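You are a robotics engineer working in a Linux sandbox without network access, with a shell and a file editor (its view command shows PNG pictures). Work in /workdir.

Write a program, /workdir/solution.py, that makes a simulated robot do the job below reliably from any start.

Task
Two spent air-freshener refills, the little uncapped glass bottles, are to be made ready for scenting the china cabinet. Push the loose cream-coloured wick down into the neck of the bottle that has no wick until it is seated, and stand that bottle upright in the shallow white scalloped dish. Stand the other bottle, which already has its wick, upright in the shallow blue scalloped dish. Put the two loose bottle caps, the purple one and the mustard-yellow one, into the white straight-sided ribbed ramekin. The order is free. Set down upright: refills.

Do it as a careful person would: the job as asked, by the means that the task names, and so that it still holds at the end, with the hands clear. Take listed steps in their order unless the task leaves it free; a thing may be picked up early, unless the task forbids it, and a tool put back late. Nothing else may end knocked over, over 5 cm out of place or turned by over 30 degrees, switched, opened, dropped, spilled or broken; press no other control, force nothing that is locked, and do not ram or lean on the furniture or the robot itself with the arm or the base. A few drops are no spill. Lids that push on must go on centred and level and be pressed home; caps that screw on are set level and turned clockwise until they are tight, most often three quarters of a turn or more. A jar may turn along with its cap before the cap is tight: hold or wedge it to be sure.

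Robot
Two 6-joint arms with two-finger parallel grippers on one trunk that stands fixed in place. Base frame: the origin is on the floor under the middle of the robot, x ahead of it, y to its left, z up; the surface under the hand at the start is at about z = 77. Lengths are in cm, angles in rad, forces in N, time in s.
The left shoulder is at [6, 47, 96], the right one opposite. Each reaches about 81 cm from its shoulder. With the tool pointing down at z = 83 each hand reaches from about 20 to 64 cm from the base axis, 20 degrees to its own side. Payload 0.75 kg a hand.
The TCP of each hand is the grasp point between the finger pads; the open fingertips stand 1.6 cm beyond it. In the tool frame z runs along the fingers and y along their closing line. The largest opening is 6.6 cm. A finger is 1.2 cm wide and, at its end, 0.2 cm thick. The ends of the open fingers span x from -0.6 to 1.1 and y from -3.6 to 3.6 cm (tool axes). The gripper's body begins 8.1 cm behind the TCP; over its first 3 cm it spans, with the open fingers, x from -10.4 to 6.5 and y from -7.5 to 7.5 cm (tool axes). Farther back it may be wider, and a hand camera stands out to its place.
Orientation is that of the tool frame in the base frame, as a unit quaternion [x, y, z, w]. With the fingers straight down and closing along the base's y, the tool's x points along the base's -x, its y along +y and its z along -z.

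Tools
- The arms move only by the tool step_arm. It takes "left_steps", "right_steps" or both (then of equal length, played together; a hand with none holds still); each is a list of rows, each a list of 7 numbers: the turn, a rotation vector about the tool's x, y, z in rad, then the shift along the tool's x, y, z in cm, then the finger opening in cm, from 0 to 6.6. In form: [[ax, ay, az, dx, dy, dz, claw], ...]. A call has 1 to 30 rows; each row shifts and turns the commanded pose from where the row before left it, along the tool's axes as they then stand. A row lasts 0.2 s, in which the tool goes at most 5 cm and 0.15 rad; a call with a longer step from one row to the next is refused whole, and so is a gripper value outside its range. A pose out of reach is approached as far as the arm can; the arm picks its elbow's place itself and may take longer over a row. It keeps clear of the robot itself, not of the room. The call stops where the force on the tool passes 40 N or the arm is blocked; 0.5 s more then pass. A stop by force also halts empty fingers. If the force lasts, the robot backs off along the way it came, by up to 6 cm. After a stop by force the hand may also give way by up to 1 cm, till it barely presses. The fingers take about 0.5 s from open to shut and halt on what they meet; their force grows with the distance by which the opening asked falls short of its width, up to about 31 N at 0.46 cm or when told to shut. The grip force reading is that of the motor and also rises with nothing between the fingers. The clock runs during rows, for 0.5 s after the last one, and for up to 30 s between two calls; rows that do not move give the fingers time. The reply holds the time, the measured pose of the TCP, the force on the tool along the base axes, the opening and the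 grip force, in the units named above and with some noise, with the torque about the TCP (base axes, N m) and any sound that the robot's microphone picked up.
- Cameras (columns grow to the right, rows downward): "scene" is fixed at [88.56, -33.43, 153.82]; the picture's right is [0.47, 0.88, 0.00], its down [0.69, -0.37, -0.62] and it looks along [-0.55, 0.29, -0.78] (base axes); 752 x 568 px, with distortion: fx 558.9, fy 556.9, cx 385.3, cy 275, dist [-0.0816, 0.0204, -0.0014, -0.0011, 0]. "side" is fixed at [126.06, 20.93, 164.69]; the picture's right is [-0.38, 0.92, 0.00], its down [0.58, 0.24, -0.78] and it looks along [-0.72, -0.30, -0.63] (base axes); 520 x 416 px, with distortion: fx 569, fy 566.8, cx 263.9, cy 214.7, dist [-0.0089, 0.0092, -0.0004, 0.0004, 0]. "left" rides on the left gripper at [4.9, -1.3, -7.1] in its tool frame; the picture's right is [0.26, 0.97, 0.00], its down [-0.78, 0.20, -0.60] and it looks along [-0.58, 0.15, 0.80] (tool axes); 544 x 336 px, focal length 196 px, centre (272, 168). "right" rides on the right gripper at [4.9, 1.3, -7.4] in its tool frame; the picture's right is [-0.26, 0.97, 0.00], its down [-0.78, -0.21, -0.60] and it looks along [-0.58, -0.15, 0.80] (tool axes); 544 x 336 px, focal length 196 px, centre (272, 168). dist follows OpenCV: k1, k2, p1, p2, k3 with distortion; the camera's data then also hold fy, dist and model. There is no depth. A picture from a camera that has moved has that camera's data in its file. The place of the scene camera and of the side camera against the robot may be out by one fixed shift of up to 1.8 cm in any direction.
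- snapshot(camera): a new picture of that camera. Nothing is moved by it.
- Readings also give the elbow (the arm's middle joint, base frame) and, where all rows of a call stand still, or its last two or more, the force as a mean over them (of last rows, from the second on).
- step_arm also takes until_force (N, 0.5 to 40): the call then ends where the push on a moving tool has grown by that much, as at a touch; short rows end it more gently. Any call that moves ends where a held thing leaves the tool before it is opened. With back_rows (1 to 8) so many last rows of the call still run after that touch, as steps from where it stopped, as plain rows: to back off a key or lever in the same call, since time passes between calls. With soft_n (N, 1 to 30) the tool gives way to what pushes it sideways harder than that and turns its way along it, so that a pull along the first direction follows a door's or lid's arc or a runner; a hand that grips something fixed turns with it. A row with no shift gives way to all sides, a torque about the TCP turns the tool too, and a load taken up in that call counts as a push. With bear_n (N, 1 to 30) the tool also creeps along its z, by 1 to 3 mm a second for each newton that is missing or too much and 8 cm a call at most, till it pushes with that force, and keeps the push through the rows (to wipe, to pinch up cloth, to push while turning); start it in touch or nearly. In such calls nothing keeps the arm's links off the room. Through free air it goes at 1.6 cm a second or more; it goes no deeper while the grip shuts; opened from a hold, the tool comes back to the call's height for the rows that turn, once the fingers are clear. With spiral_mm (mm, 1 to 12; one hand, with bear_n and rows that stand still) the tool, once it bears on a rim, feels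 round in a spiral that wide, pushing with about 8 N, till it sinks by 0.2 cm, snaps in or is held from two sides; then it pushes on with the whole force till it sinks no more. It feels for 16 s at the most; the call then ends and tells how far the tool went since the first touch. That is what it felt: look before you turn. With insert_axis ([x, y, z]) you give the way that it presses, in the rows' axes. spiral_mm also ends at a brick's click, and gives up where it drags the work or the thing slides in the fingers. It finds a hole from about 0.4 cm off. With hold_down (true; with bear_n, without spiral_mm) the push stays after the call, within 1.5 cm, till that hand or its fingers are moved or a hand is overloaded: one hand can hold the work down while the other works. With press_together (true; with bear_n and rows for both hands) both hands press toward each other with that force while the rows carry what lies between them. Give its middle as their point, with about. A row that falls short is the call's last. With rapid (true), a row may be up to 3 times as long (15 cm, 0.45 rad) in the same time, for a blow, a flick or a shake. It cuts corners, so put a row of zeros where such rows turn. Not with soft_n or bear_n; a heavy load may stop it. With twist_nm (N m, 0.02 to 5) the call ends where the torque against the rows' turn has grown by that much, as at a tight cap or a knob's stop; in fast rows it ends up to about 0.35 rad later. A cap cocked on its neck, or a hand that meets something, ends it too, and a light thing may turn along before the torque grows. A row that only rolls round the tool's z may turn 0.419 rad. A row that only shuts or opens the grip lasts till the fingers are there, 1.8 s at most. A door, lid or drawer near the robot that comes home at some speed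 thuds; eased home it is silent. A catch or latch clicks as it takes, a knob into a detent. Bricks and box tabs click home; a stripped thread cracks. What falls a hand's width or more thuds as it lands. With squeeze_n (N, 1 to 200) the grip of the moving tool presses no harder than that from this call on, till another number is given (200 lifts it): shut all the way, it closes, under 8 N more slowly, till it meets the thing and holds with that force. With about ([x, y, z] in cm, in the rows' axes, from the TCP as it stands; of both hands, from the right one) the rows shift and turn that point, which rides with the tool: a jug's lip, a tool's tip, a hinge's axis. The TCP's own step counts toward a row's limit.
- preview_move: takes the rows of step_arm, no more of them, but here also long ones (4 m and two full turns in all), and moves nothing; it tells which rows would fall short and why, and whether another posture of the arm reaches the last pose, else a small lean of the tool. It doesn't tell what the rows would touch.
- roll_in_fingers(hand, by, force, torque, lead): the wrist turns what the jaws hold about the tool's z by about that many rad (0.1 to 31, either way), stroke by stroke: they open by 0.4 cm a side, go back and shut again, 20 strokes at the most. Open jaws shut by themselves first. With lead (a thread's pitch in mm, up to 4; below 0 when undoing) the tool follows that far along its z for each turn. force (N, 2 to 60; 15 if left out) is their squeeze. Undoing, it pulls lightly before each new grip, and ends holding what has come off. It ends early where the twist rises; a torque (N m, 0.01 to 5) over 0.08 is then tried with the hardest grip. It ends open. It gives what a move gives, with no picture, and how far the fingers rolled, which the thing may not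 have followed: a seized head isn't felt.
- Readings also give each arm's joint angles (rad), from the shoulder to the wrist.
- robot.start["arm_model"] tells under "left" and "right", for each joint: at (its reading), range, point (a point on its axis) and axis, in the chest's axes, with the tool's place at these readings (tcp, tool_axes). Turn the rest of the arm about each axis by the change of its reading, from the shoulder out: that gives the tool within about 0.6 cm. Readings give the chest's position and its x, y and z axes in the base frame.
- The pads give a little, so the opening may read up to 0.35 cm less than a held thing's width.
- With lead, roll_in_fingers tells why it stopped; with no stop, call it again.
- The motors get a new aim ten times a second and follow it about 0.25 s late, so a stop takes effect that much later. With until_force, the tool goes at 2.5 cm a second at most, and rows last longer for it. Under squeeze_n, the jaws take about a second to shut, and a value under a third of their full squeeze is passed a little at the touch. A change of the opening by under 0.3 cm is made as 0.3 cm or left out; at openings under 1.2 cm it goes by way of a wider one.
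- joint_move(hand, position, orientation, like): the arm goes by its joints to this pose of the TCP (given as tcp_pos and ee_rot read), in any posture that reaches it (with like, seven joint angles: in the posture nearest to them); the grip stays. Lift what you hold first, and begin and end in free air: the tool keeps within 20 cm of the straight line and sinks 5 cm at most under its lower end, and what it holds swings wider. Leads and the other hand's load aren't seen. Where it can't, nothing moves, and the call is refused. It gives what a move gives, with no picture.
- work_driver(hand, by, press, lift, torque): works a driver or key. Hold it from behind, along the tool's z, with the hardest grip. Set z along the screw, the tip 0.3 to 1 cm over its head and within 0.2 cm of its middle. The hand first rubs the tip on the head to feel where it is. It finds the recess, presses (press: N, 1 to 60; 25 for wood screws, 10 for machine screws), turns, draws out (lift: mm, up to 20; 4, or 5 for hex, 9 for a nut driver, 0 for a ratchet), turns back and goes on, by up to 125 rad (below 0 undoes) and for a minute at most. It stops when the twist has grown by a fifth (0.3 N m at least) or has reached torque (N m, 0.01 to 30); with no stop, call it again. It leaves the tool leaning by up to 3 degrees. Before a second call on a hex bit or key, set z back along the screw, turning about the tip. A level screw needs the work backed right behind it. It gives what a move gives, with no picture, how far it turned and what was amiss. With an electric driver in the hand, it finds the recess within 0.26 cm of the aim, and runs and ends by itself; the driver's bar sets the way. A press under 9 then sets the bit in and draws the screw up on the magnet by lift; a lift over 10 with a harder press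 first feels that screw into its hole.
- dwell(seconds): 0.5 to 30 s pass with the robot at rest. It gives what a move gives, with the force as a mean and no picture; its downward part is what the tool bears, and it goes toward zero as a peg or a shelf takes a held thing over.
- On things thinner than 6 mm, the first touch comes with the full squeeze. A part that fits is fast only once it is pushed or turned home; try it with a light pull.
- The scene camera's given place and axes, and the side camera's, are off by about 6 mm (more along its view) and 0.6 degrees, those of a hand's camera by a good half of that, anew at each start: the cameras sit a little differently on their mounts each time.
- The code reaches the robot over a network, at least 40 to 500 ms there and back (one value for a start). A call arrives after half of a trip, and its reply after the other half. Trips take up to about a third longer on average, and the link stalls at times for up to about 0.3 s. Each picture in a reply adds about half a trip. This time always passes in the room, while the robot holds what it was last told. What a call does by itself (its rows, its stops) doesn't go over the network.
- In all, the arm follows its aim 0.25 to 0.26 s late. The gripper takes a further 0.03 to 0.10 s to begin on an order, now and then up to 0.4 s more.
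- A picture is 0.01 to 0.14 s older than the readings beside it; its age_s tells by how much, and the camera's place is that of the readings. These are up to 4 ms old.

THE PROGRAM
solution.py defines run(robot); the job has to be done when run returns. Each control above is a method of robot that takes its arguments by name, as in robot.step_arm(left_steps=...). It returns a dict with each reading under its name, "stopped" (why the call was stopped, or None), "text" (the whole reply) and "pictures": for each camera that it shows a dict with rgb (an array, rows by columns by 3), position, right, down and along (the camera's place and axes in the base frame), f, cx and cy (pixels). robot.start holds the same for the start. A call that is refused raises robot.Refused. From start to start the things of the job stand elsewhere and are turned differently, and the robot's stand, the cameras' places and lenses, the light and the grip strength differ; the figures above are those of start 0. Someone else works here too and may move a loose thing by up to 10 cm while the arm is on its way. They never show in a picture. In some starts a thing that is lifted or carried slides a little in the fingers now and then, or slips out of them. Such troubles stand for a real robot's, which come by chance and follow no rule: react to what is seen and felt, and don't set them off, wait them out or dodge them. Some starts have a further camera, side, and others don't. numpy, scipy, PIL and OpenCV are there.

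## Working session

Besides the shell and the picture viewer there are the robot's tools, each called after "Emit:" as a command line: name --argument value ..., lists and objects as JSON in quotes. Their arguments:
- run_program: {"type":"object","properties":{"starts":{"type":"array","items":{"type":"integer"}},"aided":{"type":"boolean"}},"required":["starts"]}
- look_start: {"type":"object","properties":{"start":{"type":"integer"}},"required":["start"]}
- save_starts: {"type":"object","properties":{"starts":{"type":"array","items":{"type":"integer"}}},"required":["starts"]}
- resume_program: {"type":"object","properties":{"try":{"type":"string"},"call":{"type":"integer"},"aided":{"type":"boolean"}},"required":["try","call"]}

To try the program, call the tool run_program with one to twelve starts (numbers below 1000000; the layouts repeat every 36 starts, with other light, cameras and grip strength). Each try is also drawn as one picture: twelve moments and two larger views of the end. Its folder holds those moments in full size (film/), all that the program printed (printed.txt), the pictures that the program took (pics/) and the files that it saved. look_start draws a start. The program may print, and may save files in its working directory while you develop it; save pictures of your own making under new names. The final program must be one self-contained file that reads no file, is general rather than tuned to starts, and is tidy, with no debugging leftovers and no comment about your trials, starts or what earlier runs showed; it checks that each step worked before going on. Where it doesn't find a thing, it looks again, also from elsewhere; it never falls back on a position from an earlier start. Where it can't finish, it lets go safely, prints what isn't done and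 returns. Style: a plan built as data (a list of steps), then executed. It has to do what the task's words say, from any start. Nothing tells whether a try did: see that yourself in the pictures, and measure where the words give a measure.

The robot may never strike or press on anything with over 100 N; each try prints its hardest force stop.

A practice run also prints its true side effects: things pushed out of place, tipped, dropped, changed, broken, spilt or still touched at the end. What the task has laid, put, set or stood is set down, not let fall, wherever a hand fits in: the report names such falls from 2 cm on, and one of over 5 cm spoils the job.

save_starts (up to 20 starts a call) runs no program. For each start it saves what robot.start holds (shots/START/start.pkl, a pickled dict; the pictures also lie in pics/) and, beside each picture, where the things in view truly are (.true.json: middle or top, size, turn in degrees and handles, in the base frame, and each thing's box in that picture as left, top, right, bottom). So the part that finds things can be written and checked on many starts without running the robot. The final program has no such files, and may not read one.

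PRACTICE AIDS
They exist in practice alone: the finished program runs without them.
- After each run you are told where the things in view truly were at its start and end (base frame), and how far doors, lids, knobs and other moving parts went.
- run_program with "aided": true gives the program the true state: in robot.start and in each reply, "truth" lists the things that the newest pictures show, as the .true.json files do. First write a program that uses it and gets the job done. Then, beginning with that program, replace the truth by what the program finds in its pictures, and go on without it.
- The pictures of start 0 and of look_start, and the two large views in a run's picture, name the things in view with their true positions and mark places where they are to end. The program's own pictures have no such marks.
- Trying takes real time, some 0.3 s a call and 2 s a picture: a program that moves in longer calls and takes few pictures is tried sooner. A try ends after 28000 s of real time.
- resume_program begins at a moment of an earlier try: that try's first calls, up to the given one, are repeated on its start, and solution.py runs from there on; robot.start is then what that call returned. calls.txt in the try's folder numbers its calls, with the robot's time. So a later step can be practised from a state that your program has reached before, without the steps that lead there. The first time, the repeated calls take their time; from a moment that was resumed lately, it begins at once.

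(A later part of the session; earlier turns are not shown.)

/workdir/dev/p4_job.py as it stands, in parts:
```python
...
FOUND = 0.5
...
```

```bash
cd /workdir/dev; cat p4_job.py
```

```text
# ---------------------------------------------------------------- the job

@dataclass(frozen=True)
class Grip:
    """How a thing is taken: how far from its foot, with what opening beforehand and what squeeze."""
    height: float
    opening: float
    squeeze: float


@dataclass
class Hold:
    """A thing in the hand, in tool axes, and the posture in which it was taken."""
    name: str
    thing: Thing
    tilt: float
    taken_at: np.ndarray

    def placed(self, tcp, axes):
        return replace(self.thing, foot=tcp + axes @ self.thing.foot, axis=axes @ self.thing.axis)

    @property
    def load(self):
        kind, axis = KINDS[self.thing.kind], self.thing.axis
        ring = kind.radius * heading(np.arange(12) * np.pi / 6) @ np.array([Y, np.cross(axis, Y), axis])
        return np.vstack([self.thing.at(height) + ring for height in np.linspace(0, 0.7 * kind.height, 3)])


GRIPS = {"bottle": Grip(3.1, OPEN, 25), "purple cap": Grip(3.4, 5.0, 14), "yellow cap": Grip(3.4, 5.0, 14),
         "wick": Grip(WICK_GRASP, 3.0, 200)}
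NAMES = ("white dish", "blue dish", "ramekin", "purple cap", "yellow cap", "wicked bottle", "bare bottle", "wick")
TILTS = (0.15, 0.35, 0.55, 0.7, 0.85, 1.0)
CLEAR_LEVEL = TABLE + 12.5
PRESS_POINT = np.array([1.0, 0.0, 0.4])
FOUND = 0.5

# Places to look from: the TCP, the swing of the hand from the arm's plane, its tilt and its roll.
VANTAGES = {
    "right": [(32, -30, 100, 0, 0, 0), (30, -12, 100, -0.8, 0.1, 0), (34, 0, 98, -1.2, 0.35, 0),
              (46, -2, 97, -0.3, 0.3, 0), (50, -18, 97, -0.9, 0, 0), (50, -30, 96, 0, 0.3, 0),
              (44, -38, 97, 0.9, 0.3, 0), (34, -36, 95, 0.1, 1.25, 0), (34, -24, 96, -0.2, 1.2, 0.5),
              (36, -24, 98, 0.7, -0.2, 0)],
    "left": [(32, 14, 100, 0, 0, 0), (30, 0, 100, 0.8, 0.1, 0), (32, -2, 97, 1.0, 0.4, 0), (46, 2, 97, 0.3, 0.3, 0),
             (46, 14, 97, -0.7, 0.3, 0), (34, 20, 95, -0.1, 1.25, 0), (36, 12, 98, -0.7, -0.2, 0)],
}


def kind_of(name):
    return "bottle" if name.endswith("bottle") else name


def posture(arm, x, y, z, swing, tilt, roll):
    tcp = np.array([x, y, z], float)
    return arm.solve(tcp, hand_axes(-Z, heading(bearing(tcp - arm.shoulder) + swing), tilt) @ turn(Z, roll))


def grasp_point(thing, tilt):
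    """Where the thing's axis crosses the tool's z: nearer the fingertips for a thin thing that lies."""
    if thing.upright:
        return 0 * Z
    fingertip = 1.6 * np.sin(tilt) + 0.6 * np.cos(tilt) + (0 if thing.kind == "wick" else 0.4)
    return Z * max(0.0, (fingertip - KINDS[thing.kind].radius) / np.sin(tilt))


def foreseen_hold(name, thing, tilt):
    axis = -np.array([np.sin(tilt), 0, np.cos(tilt)])
    return Hold(name, replace(thing, foot=grasp_point(thing, tilt) - axis * GRIPS[thing.kind].height, axis=axis), tilt, None)


class Job:
    """What is known of the table, and the skills that the steps are made of."""

    def __init__(self, robot):
        self.arms = [Arm(robot, "right"), Arm(robot, "left")]
        self.active, self.views = None, []
        self.things, self.seated = {}, False

    # ---- getting about

    def others(self, *names):
        return [thing for name, thing in self.things.items() if name not in names]

    def known(self, name):
        if name not in self.things:
            raise Trouble(f"the {name} is not to be seen")
        return self.things[name]

    def use(self, arm):
        """Give the table to one arm; the other one waits at its own side."""
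        if arm is not self.active:
            for other in self.arms:
                if other is not arm:
                    self.park(other)
            self.active = arm

    def park(self, arm):
        self.travel(arm, posture(arm, 30, -47 * arm.sign, 105, 0, 0.1, 0), CLEAR_LEVEL + 7)

    def travel(self, arm, q, level=CLEAR_LEVEL):
        held = arm.held
        arm.follow(route(arm, q, self.others(held and held.name), held.load if held else NO_LOAD, level))
        self.check_hold(arm)

    def check_hold(self, arm):
        if arm.held and not 0.55 < arm.opening / (2 * KINDS[arm.held.thing.kind].radius) < 1.25:
            raise Trouble(f"the {arm.held.name} is not in the hand")

    # ---- looking

    def tour(self, arm):
        self.use(arm)
        arm.grip(OPEN)
        views = []
        for vantage in VANTAGES[arm.side]:
            self.travel(arm, posture(arm, *vantage), CLEAR_LEVEL + 5)
            views.append(arm.snap())
        if not arm.calibrated:
            arm.calibrate(views)
        return views

    def survey(self):
        """Look the whole table over, with the left hand as well if the right one misses something."""
        self.views = self.tour(self.arms[0])
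        last, self.things = self.things, {}
        self.identify(self.views, last)
        if self.missing():
            self.identify(self.tour(self.arms[1]), last)

    def missing(self):
        wick_in = "bare bottle" in self.things and self.things["bare bottle"].proud
        return [name for name in NAMES if name not in self.things and not (name == "wick" and wick_in)]

    def identify(self, views, last):
        for name in NAMES:
            if name in self.missing():
                thing = self.find(views, name, WORK_LOW, WORK_HIGH, last)
                if thing:
                    self.things[name] = thing

    def candidates(self, views, name, low, high):
        kind = kind_of(name)
        found = search(views, kind, low, high, lying=kind == "wick")
        if kind == "bottle":
            for dish in (self.things[other] for other in ("white dish", "blue dish") if other in self.things):
                if np.all(dish.foot[:2] > low) and np.all(dish.foot[:2] < high):
                    found += search(views, kind, dish.foot[:2] - 4, dish.foot[:2] + 4, level=dish.at(0.7)[2], most=1)
            found = [replace(bottle, proud=WICK_PROUD * (wick_shadow(views, bottle) > 0.3)) for bottle in found]
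        if kind.endswith("cap") and max([cap.score for cap in found], default=0) < 0.8:
            found += search(views, kind, low, high, lying=True)
        least = 0.72 if kind == "wick" or kind.endswith("cap") else FOUND
        return sorted((thing for thing in found if thing.score > least), key=lambda thing: -thing.score)

    def find(self, views, name, low, high, last):
        """The named thing between two corners, or None."""
        if name.endswith("cap") and "ramekin" in self.things:
            cap = cap_in_ramekin(views, name, self.things["ramekin"])
            if cap:
                return cap
        found = self.candidates(views, name, low, high)
        if not name.endswith("bottle"):
            return found[0] if found else None
        other = "bare bottle" if name == "wicked bottle" else "wicked bottle"
        if name == "wicked bottle" or not self.seated:
            found = [bottle for bottle in found if bool(bottle.proud) == (name == "wicked bottle")] or found * (name != "wicked bottle")
        if other in self.things:
            found = [bottle for bottle in found if span(bottle.foot - self.things[other].foot) > 3.5]
        if name in last and found:
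            found = [min((bottle for bottle in found if bottle.score > found[0].score - 0.3),
                         key=lambda bottle: span(bottle.foot - last[name].foot))]
        return found[0] if found else None

    def update(self, name, thing):
        """Note a thing's new place; what stands in it has gone along."""
        for other in [other for other in self.things if self.inside(other, name)]:
            self.things[other] = replace(self.things[other], foot=self.things[other].foot + thing.foot - self.things[name].foot)
        self.things[name] = thing

    def inside(self, name, vessel):
        if name == vessel or name not in self.things or vessel not in self.things or not KINDS[kind_of(vessel)].floor:
            return False
        return span(self.things[name].middle - self.things[vessel].foot) < 3.4

    def lookout(self, arm, point, q, level, aside=0.0):
        """A posture at this height, facing as in q, from which the camera sees a point beyond the fingertips."""
        axes = arm.pose(q)[1]
        facing, full_tilt = unit(flat(np.cross(axes[:, 1], Z))), np.arccos(-axes[2, 2])
        height = level - point[2]
        for tilt in (full_tilt, full_tilt * 0.6, 0.0, 0.6, 0.9):
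            if arm.held and tilt != full_tilt and arm.held.name != "wick":
                continue
            back = height * np.tan(tilt) - 2.0 / np.cos(tilt)
            tcp = point + Z * height - facing * back + np.cross(Z, facing) * aside
            found = arm.solve(tcp, hand_axes(-Z, facing, tilt) if abs(axes[2, 1]) < 0.5 else axes, q)
            if found is not None:
                return found
        return arm.keep_wrist(q, point + Z * height + np.cross(Z, facing) * aside - facing * height * np.tan(full_tilt))

    def glance(self, arm):
        view = arm.snap()
        if arm.held:
            view.hide(arm.tcp + arm.held.load @ arm.axes.T, margin=4)
        return view

    def look_for(self, arm, name, q, level=CLEAR_LEVEL, aside=0.0):
        """Go and see where a thing is now; if it has gone, look from higher up and from either side."""
        expected = self.known(name)
        for rise, shift in ((0, aside), (10, 7), (10, -7)):
            self.travel(arm, self.lookout(arm, expected.middle, q, level + rise, shift), level)
            view = self.glance(arm)
            for reach in (3, 14):
                thing = self.find([view], name, expected.middle[:2] - reach, expected.middle[:2] + reach, self.things)
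                if thing and (reach > 3 or thing.score > 0.7):
                    self.update(name, thing)
                    return view
        raise Trouble(f"the {name} is no longer where it was")

    # ---- taking and leaving

    def grasp_stance(self, arm, name, tilt):
        thing = self.things[name]
        grip, things = GRIPS[thing.kind], self.others(name)
        if thing.upright:
            return best_stance(arm, thing.at(grip.height), 0 * Z, tilt, grip.opening, things)
        axes = hand_axes(-thing.axis, -Z, tilt)
        return rate(arm, thing.at(grip.height) - axes @ grasp_point(thing, tilt), axes, grip.opening, things, NO_LOAD, 6.0)

    def release_stance(self, arm, hold, place):
        """The best posture for standing the held thing in a vessel, or at a spot on the table."""
        spots = [place]
        if isinstance(place, str):
            vessel = self.known(place)
            spots = [vessel.at(KINDS[place].floor)]
            if place == "ramekin":
                spots = spots[0] + 1.65 * heading(bearing(vessel.foot - arm.shoulder) + np.arange(8) * np.pi / 4)
        kind = KINDS[hold.thing.kind]
        load = hold.load[12:]
        return min(best_stance(arm, spot, hold.thing.foot, hold.tilt, 2 * kind.radius + 0.8, self.others(hold.name), load)
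                   for spot in spots)

    def best_way(self, name, place):
        """The cost, arm and tilt of the best way to take a thing to a place with one hand."""
        thing, ways = self.known(name), [(np.inf, None, None)]
        for arm in self.arms:
            for tilt in TILTS if thing.upright else (WICK_TILT,):
                cost = 0.5 * tilt ** 2 + 0.5 * (not arm.calibrated) + self.grasp_stance(arm, name, tilt).cost
                if cost < min(way[0] for way in ways):
                    ways.append((cost + self.release_stance(arm, foreseen_hold(name, thing, tilt), place).cost, arm, tilt))
        return min(ways, key=lambda way: way[0])

    def pick(self, arm, name, tilt):
        """Take a thing up, following it if it has been moved."""
        self.use(arm)
        if not arm.calibrated:
            self.tour(arm)
        grip = GRIPS[kind_of(name)]
        arm.grip(grip.opening)
        for _ in range(4):
            expected, stance = self.known(name), self.grasp_stance(arm, name, tilt)
            if stance.cost > 15:
                raise Trouble(f"the {arm.side} hand cannot get at the {name}")
            first = self.look_for(arm, name, stance.q, aside=4.0 * (name == "wick"))
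            thing, stance = self.things[name], self.grasp_stance(arm, name, tilt)
            if span(thing.middle - expected.middle) > 3.5 or stance.cost > 15:
                continue
            tcp, axes = arm.pose(stance.q)
            hover = max(thing.top[2] + 2.4, tcp[2] + 3.0)
            self.travel(arm, self.lookout(arm, thing.middle, stance.q, hover) if thing.upright
                        else arm.shifted(stance.q, Z * 3), hover)
            second = arm.snap()
            thing = refine([first, second], thing, 0.4)
            if refine([second], thing).score > FOUND:
                break
        else:
            raise Trouble(f"the {name} does not stay in view")
        self.things[name] = thing
        self.take(arm, name, tilt, hover)

    def take(self, arm, name, tilt, hover):
        thing, grip, stance = self.things[name], GRIPS[kind_of(name)], self.grasp_stance(arm, name, tilt)
        if stance.cost > 15:
            raise Trouble(f"the {arm.side} hand cannot get at the {name}")
        target = arm.pose(stance.q)[0]
        arm.go(arm.keep_wrist(stance.q, flat(target) + Z * hover))
        if arm.lower(target + Z * (name == "wick"), 0.9):
            raise Trouble(f"the hand met something above the {name}")
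        if name == "wick" and not arm.lower(target - Z, 0.25):
            raise Trouble("the fingertips did not meet the table beside the wick")
        arm.grip(0.0, squeeze_n=grip.squeeze)
        arm.rest()
        if name == "wick":
            thing = refine([arm.snap()], replace(thing, foot=thing.foot + arm.axes[:, 1] * dot(arm.tcp - thing.foot, arm.axes[:, 1])))
        foot, axis = arm.axes.T @ (thing.foot - arm.tcp), arm.axes.T @ thing.axis
        if name != "wick":
            foot, axis = foot * [1, 0, 1], unit(axis * [1, 0, 1])
        arm.held = Hold(name, replace(thing, foot=foot, axis=axis), tilt, arm.joints)
        self.check_hold(arm)
        arm.shift(Z * 2.0, step=0.5)
        self.check_hold(arm)

    def set_down(self, arm, q):
        """Lower the held thing into the posture q until it stands, let go of it and rise."""
        hold, target = arm.held, arm.pose(q)[0]
        foot = hold.placed(*arm.pose(q)).foot
        stands = arm.lower(foot + Z * 1.4, 0.6, hold.thing.foot) or arm.lower(foot - Z * 1.2, 0.3, hold.thing.foot)
        self.check_hold(arm)
        if not stands or arm.tcp[2] > target[2] + 1.5:
            raise Trouble(f"the {hold.name} did not come to stand where it should")
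        self.let_go(arm)

    def let_go(self, arm):
        hold, arm.held = arm.held, None
        thing = hold.placed(arm.tcp, arm.axes)
        self.things[hold.name] = replace(thing, axis=Z if thing.upright else unit(flat(thing.axis)))
        cramped = self.inside(hold.name, "ramekin")
        for opening in (arm.opening + 0.6, arm.opening + 1.4 if cramped else GRIPS[thing.kind].opening):
            arm.grip(opening)
        arm.shift(Z * 2.5, step=0.5)
        arm.go(arm.keep_wrist(arm.goal, flat(arm.tcp) + Z * max(CLEAR_LEVEL, arm.tcp[2])), step=1.5)

    def deliver(self, arm, place):
        """Carry the held thing low over the table to its place and stand it there."""
        hold = arm.held
        level = TABLE + (6.4 if place_is(place, "ramekin") else 4.4) - dot(hold.thing.foot, hold.thing.axis)[0]
        for _ in range(4):
            stance = self.release_stance(arm, hold, place)
            if stance.cost > 15:
                break
            if isinstance(place, str):
                expected = self.things[place]
                aside = 6.0 * np.sign(dot(arm.tcp - expected.foot, arm.pose(stance.q)[1][:, 1])[0])
                self.look_for(arm, place, stance.q, level, aside)
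                stance = self.release_stance(arm, hold, place)
                if span(self.things[place].foot - expected.foot) > 3.5 or stance.cost > 15:
                    continue
            self.travel(arm, arm.keep_wrist(stance.q, flat(arm.pose(stance.q)[0]) + Z * level), level)
            if isinstance(place, str) and self.has_gone(arm, place):
                continue
            return self.set_down(arm, stance.q)
        raise Trouble(f"the {arm.side} hand cannot get the {hold.name} to its place")

    def has_gone(self, arm, name):
        thing, view = self.things[name], self.glance(arm)
        shown = view.sample(sketch(view, KINDS[name], thing.foot[None], Z[None])[0])[1].mean()
        return shown > 0.3 and support([view], name, thing.foot[None], Z[None], slack=0.6, firm=1.5)[0] < 0.2

    def relay_spot(self):
        """A bare spot on the table, with room around it, that both hands reach."""
        nearest = min(thing.middle[0] for thing in self.things.values())
        spots = grid((max(nearest, 24), -16), (52, 10), 1.0)
        around = np.vstack([0 * Z, 3 * heading(np.arange(6) * np.pi / 3)])
        spots = spots[colour_share(self.views, "wood", spots[:, None] + around) > 0.6]
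        if not len(spots):
            raise Trouble("there is no free spot on the table")
        room = np.array([min(thing.distance(spot[None] + Z) for thing in self.things.values()) for spot in spots])
        reach = np.max([span(spots - arm.shoulder) for arm in self.arms], axis=0)
        return spots[np.argmax(np.minimum(room, 6.5) - 0.25 * reach)]

    def put(self, name, vessel):
        """Stand a thing in a vessel, by way of the table where no one hand reaches both."""
        for _ in range(3):
            place = vessel
            cost, arm, tilt = self.best_way(name, vessel)
            if cost > 5:
                spot = self.relay_spot()
                if span(spot - self.things[name].foot) > 8 and self.best_way(name, spot)[0] + 3 < cost:
                    place = spot
                    cost, arm, tilt = self.best_way(name, spot)
            if cost > 20:
                break
            self.pick(arm, name, tilt)
            self.deliver(arm, place)
            arm.grip(OPEN)
            self.look_for(arm, name, arm.goal)
            if self.is_in(name, vessel):
                return
        raise Trouble(f"the {name} did not get into the {vessel}")

    def is_in(self, name, vessel):
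        if not self.inside(name, vessel):
            return False
        thing = self.things[name]
        return vessel == "ramekin" or (thing.upright and span(thing.foot - self.things[vessel].foot) < 1.6)

    # ---- the wick

    def neck_stance(self, arm, hold, name):
        """The posture in which the held wick is as deep in the bottle as the fingers allow."""
        bottle = self.known(name)
        depth = -dot(hold.thing.foot - 1.55 * Z, hold.thing.axis)[0] - 1.1
        return best_stance(arm, bottle.top - Z * depth, hold.thing.foot, hold.tilt, 2.5,
                           self.others(name, hold.name), rise=depth + 2)

    def fit_wick(self, name, bottle):
        """Take the wick by its dark end, find the neck with its tip, and push it home."""
        if not self.known(bottle).proud:
            hold = foreseen_hold(name, self.known(name), WICK_TILT)
            arm = min(self.arms, key=lambda arm: self.grasp_stance(arm, name, WICK_TILT).cost
                      + self.neck_stance(arm, hold, bottle).cost + (not arm.calibrated))
            self.pick(arm, name, WICK_TILT)
            self.thread(arm, bottle)
        self.press_home(self.active, bottle)

    def aim(self, arm, name):
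        """Look at the neck from both sides with the wick upright, and give the posture for going in."""
        for _ in range(4):
            expected, stance = self.things[name], self.neck_stance(arm, arm.held, name)
            if stance.cost > 15:
                break
            level = expected.top[2] + 4.0 + WICK_GRASP
            self.look_for(arm, name, stance.q, level)
            bottle, stance = self.things[name], self.neck_stance(arm, arm.held, name)
            if span(bottle.foot - expected.foot) > 1.5 or stance.cost > 15:
                continue
            axes, views = arm.pose(stance.q)[1], []
            for aside in (-3.5, 3.5):
                tip = bottle.top + Z * 1.8 - unit(flat(axes[:, 2])) * 2.5 + axes[:, 1] * aside
                tcp = tip - axes @ arm.held.thing.foot
                self.travel(arm, arm.keep_wrist(stance.q, tcp), tcp[2])
                views.append(self.glance(arm))
            bottle = refine(views, bottle, 0.6)
            if bottle.score > FOUND:
                self.things[name] = bottle
                return stance.q
        raise Trouble(f"the wick cannot be brought over the {name}")

    def thread(self, arm, name):
        """Dab the tip at the likeliest place of the hole until it goes in, then lower the wick and let go."""
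        q, hold = self.aim(arm, name), arm.held
        axes = arm.pose(q)[1]
        facing = unit(flat(axes[:, 2]))
        offsets = flat(grid((-0.7, -0.7), (0.7, 0.7), 0.02))
        belief = 1 / (1 + (offsets @ facing / 0.15) ** 2 + (offsets @ axes[:, 1] / 0.06) ** 2) ** 2
        offset = 0 * Z
        for _ in range(16):
            tcp = self.things[name].top + offset + Z * 1.3 - axes @ hold.thing.foot
            arm.go(arm.shifted(q, tcp - arm.pose(q)[0]), step=0.8)
            arm.shift(-Z * 0.3)
            view = arm.snap()
            self.check_hold(arm)
            wick = slid_wick(view, hold.placed(arm.tcp, arm.axes))
            if wick.score > 0.25:
                hold.thing.foot = arm.axes.T @ (wick.foot - arm.tcp)
            view.hide(arm.tcp + hold.load @ arm.axes.T)
            bottle = self.things[name] = refine([view], self.things[name])
            if bottle.score < FOUND:
                raise Trouble(f"the {name} is no longer under the wick")
            if not arm.lower(bottle.top + offset - Z * 0.8, 0.2, hold.thing.foot):
                break
            missed = hold.placed(arm.tcp, arm.axes).foot - bottle.top
            belief *= 1 - 0.9 * np.exp(-(span(offsets - missed) / 0.085) ** 4)
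            offset = offsets[cv2.blur(belief.reshape(70, 70), (5, 5)).argmax()]
            arm.shift(Z * 0.9, step=0.5)
        else:
            raise Trouble("the wick does not find the neck")
        depth = -dot(hold.thing.foot - 1.55 * Z, hold.thing.axis)[0] - 1.1
        arm.lower(bottle.top + offset - Z * depth, 0.4, hold.thing.foot)
        arm.held = None
        del self.things[hold.name]
        self.things[name] = replace(bottle, proud=WICK_PROUD)
        arm.grip(2.5)
        arm.shift(Z * 4.0, step=0.8)

    def press_home(self, arm, name):
        """Press on the wick with the shut fingers until it stands no prouder than a seated one."""
        bottle = self.things[name]
        seat = bottle.top + Z * WICK_PROUD
        stance = best_stance(arm, seat, PRESS_POINT, WICK_TILT, 0.0, self.others(name), rise=4.0)
        arm.grip(0.0)
        arm.go(arm.shifted(stance.q, Z * 2.5), step=1.0)
        touched = arm.lower(seat - Z * 0.9, 0.25, PRESS_POINT)
        self.proud = (arm.tcp + arm.axes @ PRESS_POINT - bottle.top)[2]
        arm.shift(Z * 3.0, step=0.8)
        arm.grip(OPEN)
        self.seated = True
        self.look_for(arm, name, arm.goal, CLEAR_LEVEL + 1)
        self.seated = bool(touched and self.proud < WICK_PROUD + 0.5 and self.things[name].proud)
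        if not self.seated:
            raise Trouble("the wick is not seated")

    def is_seated(self, name, bottle):
        return self.seated and bottle in self.things and bool(self.things[bottle].proud)

    # ---- when something goes wrong

    def make_safe(self):
        """Put back whatever is still held, and lift the open hand clear."""
        arm = self.active
        if arm is None:
            return
        try:
            self.check_hold(arm)
            if arm.held:
                self.travel(arm, arm.shifted(arm.held.taken_at, Z * 3), arm.tcp[2] + 2)
                self.set_down(arm, arm.held.taken_at)
        except Trouble as trouble:
            print(f"While putting back: {trouble}.")
        arm.held = None
        arm.grip(max(arm.opening, min(arm.opening + 1.5, OPEN)))
        arm.go(arm.keep_wrist(arm.goal, flat(arm.tcp) + Z * max(CLEAR_LEVEL + 2, arm.tcp[2])), step=1.0)
        arm.hop(arm.command)


def place_is(place, name):
    return isinstance(place, str) and place == name


# ---------------------------------------------------------------- the plan

@dataclass(frozen=True)
class Step:
    """One step: a skill, the check that it has worked, the thing and where it goes."""
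    skill: Callable
    check: Callable
    thing: str
    goal: str

    def done(self, job):
        return self.check(job, self.thing, self.goal)


PLAN = [
    Step(Job.put, Job.is_in, "purple cap", "ramekin"),
    Step(Job.put, Job.is_in, "yellow cap", "ramekin"),
    Step(Job.put, Job.is_in, "wicked bottle", "blue dish"),
    Step(Job.fit_wick, Job.is_seated, "wick", "bare bottle"),
    Step(Job.put, Job.is_in, "bare bottle", "white dish"),
]
TRIES = 5


def run(robot):
    job = Job(robot)
    tries = {step: 0 for step in PLAN}
    for _ in range(TRIES * len(PLAN)):
        try:
            job.survey()
            pending = [step for step in PLAN if not step.done(job) and tries[step] < TRIES]
            if not pending:
                break
            for step in pending:
                tries[step] += 1
                step.skill(job, step.thing, step.goal)
        except (Trouble, robot.Refused) as trouble:
            print(f"Trouble: {trouble}.")
            job.make_safe()
    job.use(None)
    for step in PLAN:
        print(f"{'Done' if step.done(job) else 'NOT DONE'}: the {step.thing} in the {step.goal}.")
```

```bash
cd /workdir/dev; python - <<'E'
s=open('p4_job.py').read()
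s=s.replace('least = 0.72 if kind == "wick" or kind.endswith("cap") else FOUND','least = {"wick": 0.8, "yellow cap": 0.7, "purple cap": 0.55}.get(kind, FOUND)')
s=s.replace('FOUND = 0.5','FOUND = 0.46')
open('p4_job.py','w').write(s)
E
./build.sh p1_vision.py p2_arm.py p3_plan.py p4_job.py rec.py; cat replay.py; ls ../runs
```

```text
1386 ../solution.py
import pickle,glob,sys,numpy as np
sys.path.insert(0,'/workdir')
from common import save,tile
np.set_printoptions(suppress=True,precision=2,linewidth=200)
def getlog(run): return pickle.load(open(glob.glob(f'/workdir/runs/{run}/log.pkl')[0],'rb'))
class End(BaseException): pass
class Replay:
    replay=True
    class Refused(Exception): pass
    def __init__(s,run):
        s.start,s.log=getlog(run);s.i=0;s.truth={t['name']:t for t in s.start.get('truth',[])}
    def __getattr__(s,n):
        def f(**kw):
            if s.i>=len(s.log) or s.log[s.i][0]!=n: raise End(f'call {s.i}: {n}')
            r=s.log[s.i][2];s.i+=1
            if isinstance(r,str): raise s.Refused(r)
            for t in r.get('truth') or []: s.truth[t['name']]=t
            return r
        return f
def allviews(run,S,ncal={'right':10,'left':7}):
    """calibrated hand views of a run: list of (call index, side, view)"""
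    R=Replay(run);A={h:S.Arm(R,h) for h in('left','right')};V=[]
    for i,(n,kw,r) in enumerate(R.log):
        if isinstance(r,str): continue
        if n=='snapshot':
            if kw['camera'] in A:
                R.i=i;a=A[kw['camera']];V.append((i,kw['camera'],a.snap()));V[-1][2].reading=a.reading
                vs=[v for _,h,v in V if h==a.side]
                if len(vs)==ncal[a.side]: a.calibrate(vs)
        else:
            for a in A.values(): a.reading=r
    for n,kw,r in R.log[::-1]:
        if not isinstance(r,str):
            for t in r.get('truth') or []: R.truth[t['name']]=t
    for t in R.start.get('truth',[]): R.truth[t['name']]=t
    return A,V,R
def u8(v): return np.clip(v.rgb,0,255).astype(np.uint8)
003_start0
004_start0
004_start1
005_start1
006_start1
006_start2
006_start3
006_start7
007_start1
007_start2
007_start20
007_start25
007_start3
007_start4
007_start5
007_start6
008_start1
008_start20
008_start25
008_start5
```

Emit:
run_program --starts '[1,5]' --aided true

```text
start 1: the program ran to its end; ended at 2712 s after 1535 calls; force stops 0; side effects: none; picture: runs/009_start1/film.png
truly, at the start (base frame, cm): vanilla refill bottle middle [55.1, -33.1, 80.0], turned -179.0 degrees; white scent dish middle [63.4, -20.2, 78.0], turned -74.0 degrees; lavender refill bottle middle [41.0, -14.0, 80.0], turned 180.0 degrees; blue scent dish middle [25.4, 0.9, 78.0], turned -109.0 degrees; lavender refill cap middle [26.6, -15.6, 79.0], turned -134.0 degrees; ramekin middle [52.9, 6.2, 79.3], turned -88.0 degrees; vanilla refill cap middle [45.2, -25.8, 79.0], turned 161.0 degrees; lavender wick middle [41.0, -14.0, 81.5], turned 180.0 degrees; vanilla wick middle [34.0, -20.0, 77.3], turned 180.0 degrees;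 polish lid middle [65.0, -4.0, 80.3], turned -90.0 degrees; polishing sponge middle [63.5, 10.0, 78.6]; warmer switch middle [51.5, -58.1, 79.3], turned to -12.0 degrees (shut -12.0, open 12.0); silver polish tub middle [65.0, -4.0, 78.8], turned -90.0 degrees; serving spoon middle [51.0, 37.0, 78.1], turned -92.0 degrees; candle warmer middle [58.2, -58.0, 78.7], turned 180.0 degrees; buffet lamp middle [74.6, -61.9, 113.0], turned 180.0 degrees
truly, at the end (base frame, cm): vanilla refill bottle middle [62.8, -20.2, 80.4], turned 165.0 degrees; white scent dish middle [63.4, -20.2, 78.0], turned -74.0 degrees; lavender refill bottle middle [25.2, 0.5, 80.4], turned -151.0 degrees; blue scent dish middle [25.4, 0.9, 78.0], turned -109.0 degrees; lavender refill cap middle [26.3, -15.7, 79.0], turned -123.0 degrees; ramekin middle [52.9, 6.2, 79.3], turned -88.0 degrees; vanilla refill cap middle [36.0, 1.5, 78.3], turned -144.0 degrees; lavender wick middle [25.2, 0.5, 81.9], turned -151.0 degrees; serving spoon middle [51.0, 37.0, 78.1], turned -92.0 degrees; polishing sponge middle [63.5, 10.0, 78.6]; warmer switch middle [51.5, -58.1, 79.3], turned to -12.0 degrees (shut -12.0, open 12.0); polish lid middle [65.0, -4.0, 80.3], turned -90.0 degrees; vanilla wick middle [53.2, -36.0, 77.3], turned 144.0 degrees; silver polish tub middle [65.0, -4.0, 78.8], turned -90.0 degrees; candle warmer middle [58.2, -58.0, 78.7], turned 180.0 degrees
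truly, parts that move: warmer switch turns from -12 (shut) to 12 (open) degrees: -12 at the start, -12 to -12 on the way, -12 at the end; lamp button slides from 0 (shut) to 4 (open) mm: -0 at the start, -0 to -0 on the way, -0 at the end
Trouble: the left hand cannot get the purple cap to its place.
While putting back: the purple cap did not come to stand where it should.
Trouble: the hand met something above the purple cap.
Trouble: the left hand cannot get the purple cap to its place.
Trouble: the left hand cannot get the purple cap to its place.
Trouble: the hand met something above the purple cap.
Trouble: the left hand cannot get the yellow cap to its place.
While putting back: the yellow cap did not come to stand where it should.
Trouble: the yellow cap did not get into the ramekin.
Trouble: the yellow cap did not get into the ramekin.
Trouble: the yellow cap did not get into the ramekin.
Trouble: the yellow cap did not get into the ramekin.
Trouble: the wicked bottle did not come to stand where it should.
Trouble: the wick is not seated.
Trouble: the wicked bottle is not to be seen.
Trouble: the wicked bottle is not to be seen.
Trouble: the wicked bottle is not to be seen.
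Trouble: the wick is not to be seen.
Trouble: the wick is not to be seen.
Trouble: the wick is not to be seen.
Trouble: the wick is not to be seen.
, line 870, in park
    self.travel(arm, posture(arm, 30, -47 * arm.sign, 105, 0, 0.1, 0), CLEAR_LEVEL + 7)
    ~~~~~~~~~~~^^^^^^^^^^^^^^^^^^^^^^^^^^^^^^^^^^^^^^^^^^^^^^^^^^^^^^^^^^^^^^^^^^^^^^^^
  File "solution.py", line 874, in travel
    arm.follow(route(arm, q, self.others(held and held.name), held.load if held else NO_LOAD, level))
               ~~~~~^^^^^^^^^^^^^^^^^^^^^^^^^^^^^^^^^^^^^^^^^^^^^^^^^^^^^^^^^^^^^^^^^^^^^^^^^^^^^^^^
  File "solution.py", line 766, in route
    room = min(clearance(poses, max(arm.opening, 1.0), things, load), *(tcp[2] - level + 2 for tcp, _ in poses))
               ~~~~~~~~~^^^^^^^^^^^^^^^^^^^^^^^^^^^^^^^^^^^^^^^^^^^^
  File "solution.py", line 714, in clearance
    room = points[:, :len(GRIPPER_BODY), 2].min() - TABLE - 0.5
           ~~~~~~^^^^^^^^^^^^^^^^^^^^^^^^^^
IndexError: too many indices for array: array is 1-dimensional, but 3 were indexed

start 5: the program ran to its end; ended at 3859 s after 2006 calls; force stops 1, the hardest at 40 N; side effects: none; picture: runs/009_start5/film.png
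truly, at the start (base frame, cm): vanilla refill bottle middle [31.6, -38.6, 80.0], turned 120.0 degrees; white scent dish middle [63.5, -18.0, 78.0], turned 29.0 degrees; lavender refill bottle middle [41.0, -14.0, 80.0], turned 180.0 degrees; blue scent dish middle [29.6, 12.4, 78.0], turned -118.0 degrees; lavender refill cap middle [22.8, -18.1, 79.0], turned 52.0 degrees; ramekin middle [40.6, -1.4, 79.3], turned -10.0 degrees; vanilla refill cap middle [49.3, -31.7, 79.0], turned 112.0 degrees; serving spoon middle [51.0, 37.0, 78.1], turned -92.0 degrees; warmer switch middle [51.5, -58.1, 79.3], turned to -12.0 degrees (shut -12.0, open 12.0); vanilla wick middle [34.0, -20.0, 77.3], turned 180.0 degrees; lavender wick middle [41.0, -14.0, 81.5], turned 180.0 degrees; yellow polishing cloth middle [68.9, 37.0, 77.3], its own corners [[78.9, 49.1, 77.4], [57.7, 47.3, 77.4], [59.6, 26.0, 77.3], [80.6, 27.8, 77.4]], 100% lying open; white linen napkin middle [63.8, 69.9, 77.1], its own corners [[81.7, 86.9, 77.3], [49.1, 87.3, 77.1], [47.3, 54.7, 77.1], [80.0, 54.3, 77.1]], 100% lying open; candle warmer middle [58.2, -58.0, 78.7], turned 180.0 degrees
truly, at the end (base frame, cm): vanilla refill bottle middle [63.1, -18.1, 80.4], turned 108.0 degrees; white scent dish middle [63.5, -18.0, 78.0], turned 29.0 degrees; lavender refill bottle middle [25.4, -0.3, 80.0], turned -149.0 degrees; blue scent dish middle [29.6, 12.4, 78.0], turned -118.0 degrees; lavender refill cap middle [23.3, -18.0, 79.0], turned 58.0 degrees; ramekin middle [40.6, -1.4, 79.3], turned -10.0 degrees; vanilla refill cap middle [50.1, -32.3, 79.0], turned 121.0 degrees; lavender wick middle [25.4, -0.3, 81.5], turned -149.0 degrees; serving spoon middle [51.0, 37.0, 78.1], turned -92.0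 degrees; polishing sponge middle [63.5, 10.0, 78.6]; warmer switch middle [51.5, -58.1, 79.3], turned to -12.0 degrees (shut -12.0, open 12.0); polish lid middle [65.0, -4.0, 80.3], turned -90.0 degrees; vanilla wick middle [33.5, -18.8, 77.3], turned 176.0 degrees; silver polish tub middle [65.0, -4.0, 78.8], turned -90.0 degrees; candle warmer middle [58.2, -58.0, 78.7], turned 180.0 degrees
truly, parts that move: warmer switch turns from -12 (shut) to 12 (open) degrees: -12 at the start, -12 to -12 on the way, -12 at the end
Trouble: the right arm was stopped: out of reach.
Trouble: the right hand cannot get the purple cap to its place.
Trouble: the right hand cannot get the purple cap to its place.
Trouble: the right hand cannot get the purple cap to its place.
Trouble: the right hand cannot get the purple cap to its place.
Trouble: the right hand cannot get the yellow cap to its place.
Trouble: the right hand cannot get the yellow cap to its place.
Trouble: the right hand cannot get the yellow cap to its place.
Trouble: the right hand cannot get the yellow cap to its place.
Trouble: the right hand cannot get the yellow cap to its place.
Trouble: the wicked bottle did not get into the blue dish.
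Trouble: the wicked bottle is not to be seen.
Trouble: the wicked bottle is not to be seen.
Trouble: the wicked bottle is not to be seen.
Trouble: the wicked bottle is not to be seen.
Trouble: the right arm was stopped: out of reach.
Trouble: the right arm was stopped: stopped in row 21 (right hand): the force on the tool passed its limit at 40 N (the readings are from after the stop); the commanded pose is now the measured one.
Trouble: the right arm was stopped: out of reach.
Trouble: the right hand cannot get at the wick.
Trouble: the right hand cannot get at the wick.
Trouble: the hand met something above the bare bottle.
, line 870, in park
    self.travel(arm, posture(arm, 30, -47 * arm.sign, 105, 0, 0.1, 0), CLEAR_LEVEL + 7)
    ~~~~~~~~~~~^^^^^^^^^^^^^^^^^^^^^^^^^^^^^^^^^^^^^^^^^^^^^^^^^^^^^^^^^^^^^^^^^^^^^^^^
  File "solution.py", line 874, in travel
    arm.follow(route(arm, q, self.others(held and held.name), held.load if held else NO_LOAD, level))
               ~~~~~^^^^^^^^^^^^^^^^^^^^^^^^^^^^^^^^^^^^^^^^^^^^^^^^^^^^^^^^^^^^^^^^^^^^^^^^^^^^^^^^
  File "solution.py", line 766, in route
    room = min(clearance(poses, max(arm.opening, 1.0), things, load), *(tcp[2] - level + 2 for tcp, _ in poses))
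               ~~~~~~~~~^^^^^^^^^^^^^^^^^^^^^^^^^^^^^^^^^^^^^^^^^^^^
  File "solution.py", line 714, in clearance
    room = points[:, :len(GRIPPER_BODY), 2].min() - TABLE - 0.5
           ~~~~~~^^^^^^^^^^^^^^^^^^^^^^^^^^
IndexError: too many indices for array: array is 1-dimensional, but 3 were indexed
```

```bash
cd /workdir/runs; ls -la 009_start1 | head; wc -l 009_start1/notes.txt; head -90 009_start1/notes.txt | cut -c1-220
```

```text
total 198512
drwxr-xr-x  4 agent agent      4096 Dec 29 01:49 .
drwxr-xr-x 24 agent agent      4096 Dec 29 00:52 ..
-rw-r--r--  1 agent agent     32657 Jan  1  1970 calls.txt
drwxr-xr-x  2 agent agent      4096 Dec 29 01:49 film
-rw-r--r--  1 agent agent   1332151 Jan  1  1970 film.png
-rw-r--r--  1 agent agent 201764405 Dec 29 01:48 log.pkl
-rw-r--r--  1 agent agent     24201 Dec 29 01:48 notes.txt
drwxr-xr-x  2 agent agent     28672 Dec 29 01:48 pics
-rw-r--r--  1 agent agent      2010 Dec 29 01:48 printed.txt
417 009_start1/notes.txt
36 calibrate  -> None [ 0.   -0.15  0.2   4.49 -2.04  1.5 ] [ 0.3   0.01 -0.05]
36 survey  -> None 
      white dish: white dish[ 63.11 -18.43  76.95] sc 0.71
      blue dish: blue dish[24.97  1.69 76.79] sc 0.99
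      ramekin: ramekin[52.12  7.72 77.25] sc 0.67
      purple cap: purple cap[ 26.42 -14.7   76.98] sc 0.90
      yellow cap: yellow cap[ 45.24 -24.52  77.  ] sc 0.93
      wicked bottle: bottle[ 40.76 -12.78  76.93] sc 0.87 proud
      bare bottle: bottle[ 55.34 -31.6   76.93] sc 0.92
      wick: wick[ 34.   -23.04  77.49][-0.02  1.    0.  ] sc 0.99
36 best_way purple cap ramekin -> 3.41 left 0.35 
63 calibrate  -> None [-0.   -0.01  0.01  4.37 -1.64 -0.71] [ 0.52  0.15 -0.59]
67 look_for  ->  purple cap: purple cap[ 28.34 -14.4   78.18] sc 0.92
75 lower  -> False left [-0.07 -0.08 -0.03] Fz 5.7 
76       truth lavender refill cap [26.4, -15.8, 79.0] 0
78       truth lavender refill cap [26.5, -16.0, 81.8] 0
78 take left purple cap 0.35 84.58 -> None op 2.42 foot [0.94 0.   2.72] q [-1.22  1.05  0.63 -0.    1.11 -0.01]
79       truth lavender refill cap [46.8, 1.6, 85.2] 1
81 look_for  ->  ramekin: ramekin[54.35  7.78 77.51] sc 0.85
82       truth lavender refill cap [54.4, 5.0, 84.6] 1
85       truth lavender refill cap [56.9, 10.6, 84.9] 1
87 look_for  ->  ramekin: ramekin[54.24  8.66 78.06] sc 0.68
88       truth lavender refill cap [54.4, 5.9, 84.6] 1
91       truth lavender refill cap [56.8, 11.6, 84.6] 0
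93 look_for  ->  ramekin: ramekin[54.06  8.7  77.99] sc 0.70
94       truth lavender refill cap [54.1, 6.0, 84.7] 1
97       truth lavender refill cap [56.8, 11.6, 84.7] 1
99 look_for  ->  ramekin: ramekin[54.09  8.68 77.95] sc 0.71
100       truth lavender refill cap [54.2, 5.9, 84.6] 1
103       truth lavender refill cap [26.3, -15.8, 81.8] 1
104       truth lavender refill cap [26.3, -15.6, 80.6] 2
105       truth lavender refill cap [26.6, -16.0, 80.9] 1
105 lower  -> True left [ 0.16 -0.16  0.54] Fz 1.1 
105 set_down TROUBLE the purple cap did not come to stand where it should
106       truth lavender refill cap [26.2, -15.2, 79.0] 0
145 survey  -> None 
      white dish: white dish[ 63.09 -18.53  76.89] sc 0.67
      blue dish: blue dish[25.01  1.64 76.88] sc 0.99
      ramekin: ramekin[52.23  7.81 77.16] sc 0.77
      purple cap: purple cap[ 26.01 -14.3   76.98] sc 0.92
      yellow cap: yellow cap[ 45.29 -24.51  77.  ] sc 0.93
      wicked bottle: bottle[ 40.76 -12.75  76.92] sc 0.83 proud
      bare bottle: bottle[ 55.33 -31.59  76.94] sc 0.89
      wick: wick[ 33.98 -23.01  77.45][-0.02  1.    0.  ] sc 0.99
145 best_way purple cap ramekin -> 2.68 left 0.35 
150 look_for  ->  purple cap: purple cap[ 27.99 -14.04  78.09] sc 0.93
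159 lower  -> True left [ 0.   -0.03 -0.05] Fz 3.3 
159 take TROUBLE the hand met something above the purple cap
199 survey  -> None 
      white dish: white dish[ 63.11 -18.48  76.92] sc 0.68
      blue dish: blue dish[25.    1.64 76.91] sc 0.99
      ramekin: ramekin[52.34  7.88 77.05] sc 0.80
      purple cap: purple cap[ 26.04 -14.31  77.  ] sc 0.91
      yellow cap: yellow cap[ 45.27 -24.5   77.  ] sc 0.93
      wicked bottle: bottle[ 40.79 -12.76  76.9 ] sc 0.85 proud
      bare bottle: bottle[ 55.34 -31.59  76.94] sc 0.90
      wick: wick[ 34.   -23.02  77.47][-0.03  1.    0.  ] sc 0.99
199 best_way purple cap ramekin -> 2.69 left 0.35 
204 look_for  ->  purple cap: purple cap[ 27.95 -13.96  78.19] sc 0.93
211 lower  -> False left [-0.04  0.06  0.06] Fz 5.1 
214       truth lavender refill cap [26.1, -15.5, 81.8] 1
214 take left purple cap 0.35 84.59 -> None op 2.39 foot [0.98 0.   3.08] q [-1.23  1.01  0.71 -0.    1.08 -0.  ]
215       truth lavender refill cap [46.9, 2.0, 84.6] 1
217 look_for  ->  ramekin: ramekin[54.39  7.83 77.45] sc 0.87
218       truth lavender refill cap [54.4, 5.2, 84.5] 1
221       truth lavender refill cap [56.9, 10.9, 84.7] 1
223 look_for  ->  ramekin: ramekin[54.24  8.58 77.92] sc 0.69
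224       truth lavender refill cap [54.2, 5.9, 84.1] 0
227       truth lavender refill cap [56.7, 11.5, 84.2] 0
229 look_for  ->  ramekin: ramekin[54.08  8.76 78.04] sc 0.69
230       truth lavender refill cap [54.2, 6.1, 84.3] 1
233       truth lavender refill cap [56.7, 11.8, 84.2] 0
235 look_for  ->  ramekin: ramekin[54.09  8.65 77.95] sc 0.72
236       truth lavender refill cap [54.2, 6.0, 84.0] 0
239       truth lavender refill cap [26.1, -15.1, 81.3] 2
240       truth lavender refill cap [26.1, -15.2, 80.7] 1
241       truth lavender refill cap [26.2, -15.2, 79.9] 1
241 lower  -> False left [ 0.03  0.02 -0.11] Fz 5.6 
242       truth lavender refill cap [26.3, -15.1, 79.2] 1
243       truth lavender refill cap [26.1, -15.4, 79.1] 1
244 lower  -> True left [-0.03 -0.1   1.62] Fz -4.1 
248 set_down  -> None 
288 survey  -> None 
      white dish: white dish[ 63.15 -18.51  76.88] sc 0.68
      blue dish: blue dish[25.    1.61 76.95] sc 1.00
      ramekin: ramekin[52.31  7.88 77.09] sc 0.79
      purple cap: purple cap[ 25.99 -14.4   77.  ] sc 0.91
      yellow cap: yellow cap[ 45.29 -24.52  76.98] sc 0.93
      wicked bottle: bottle[ 40.75 -12.77  76.93] sc 0.85 proud
      bare bottle: bottle[ 55.35 -31.59  76.94] sc 0.87
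```

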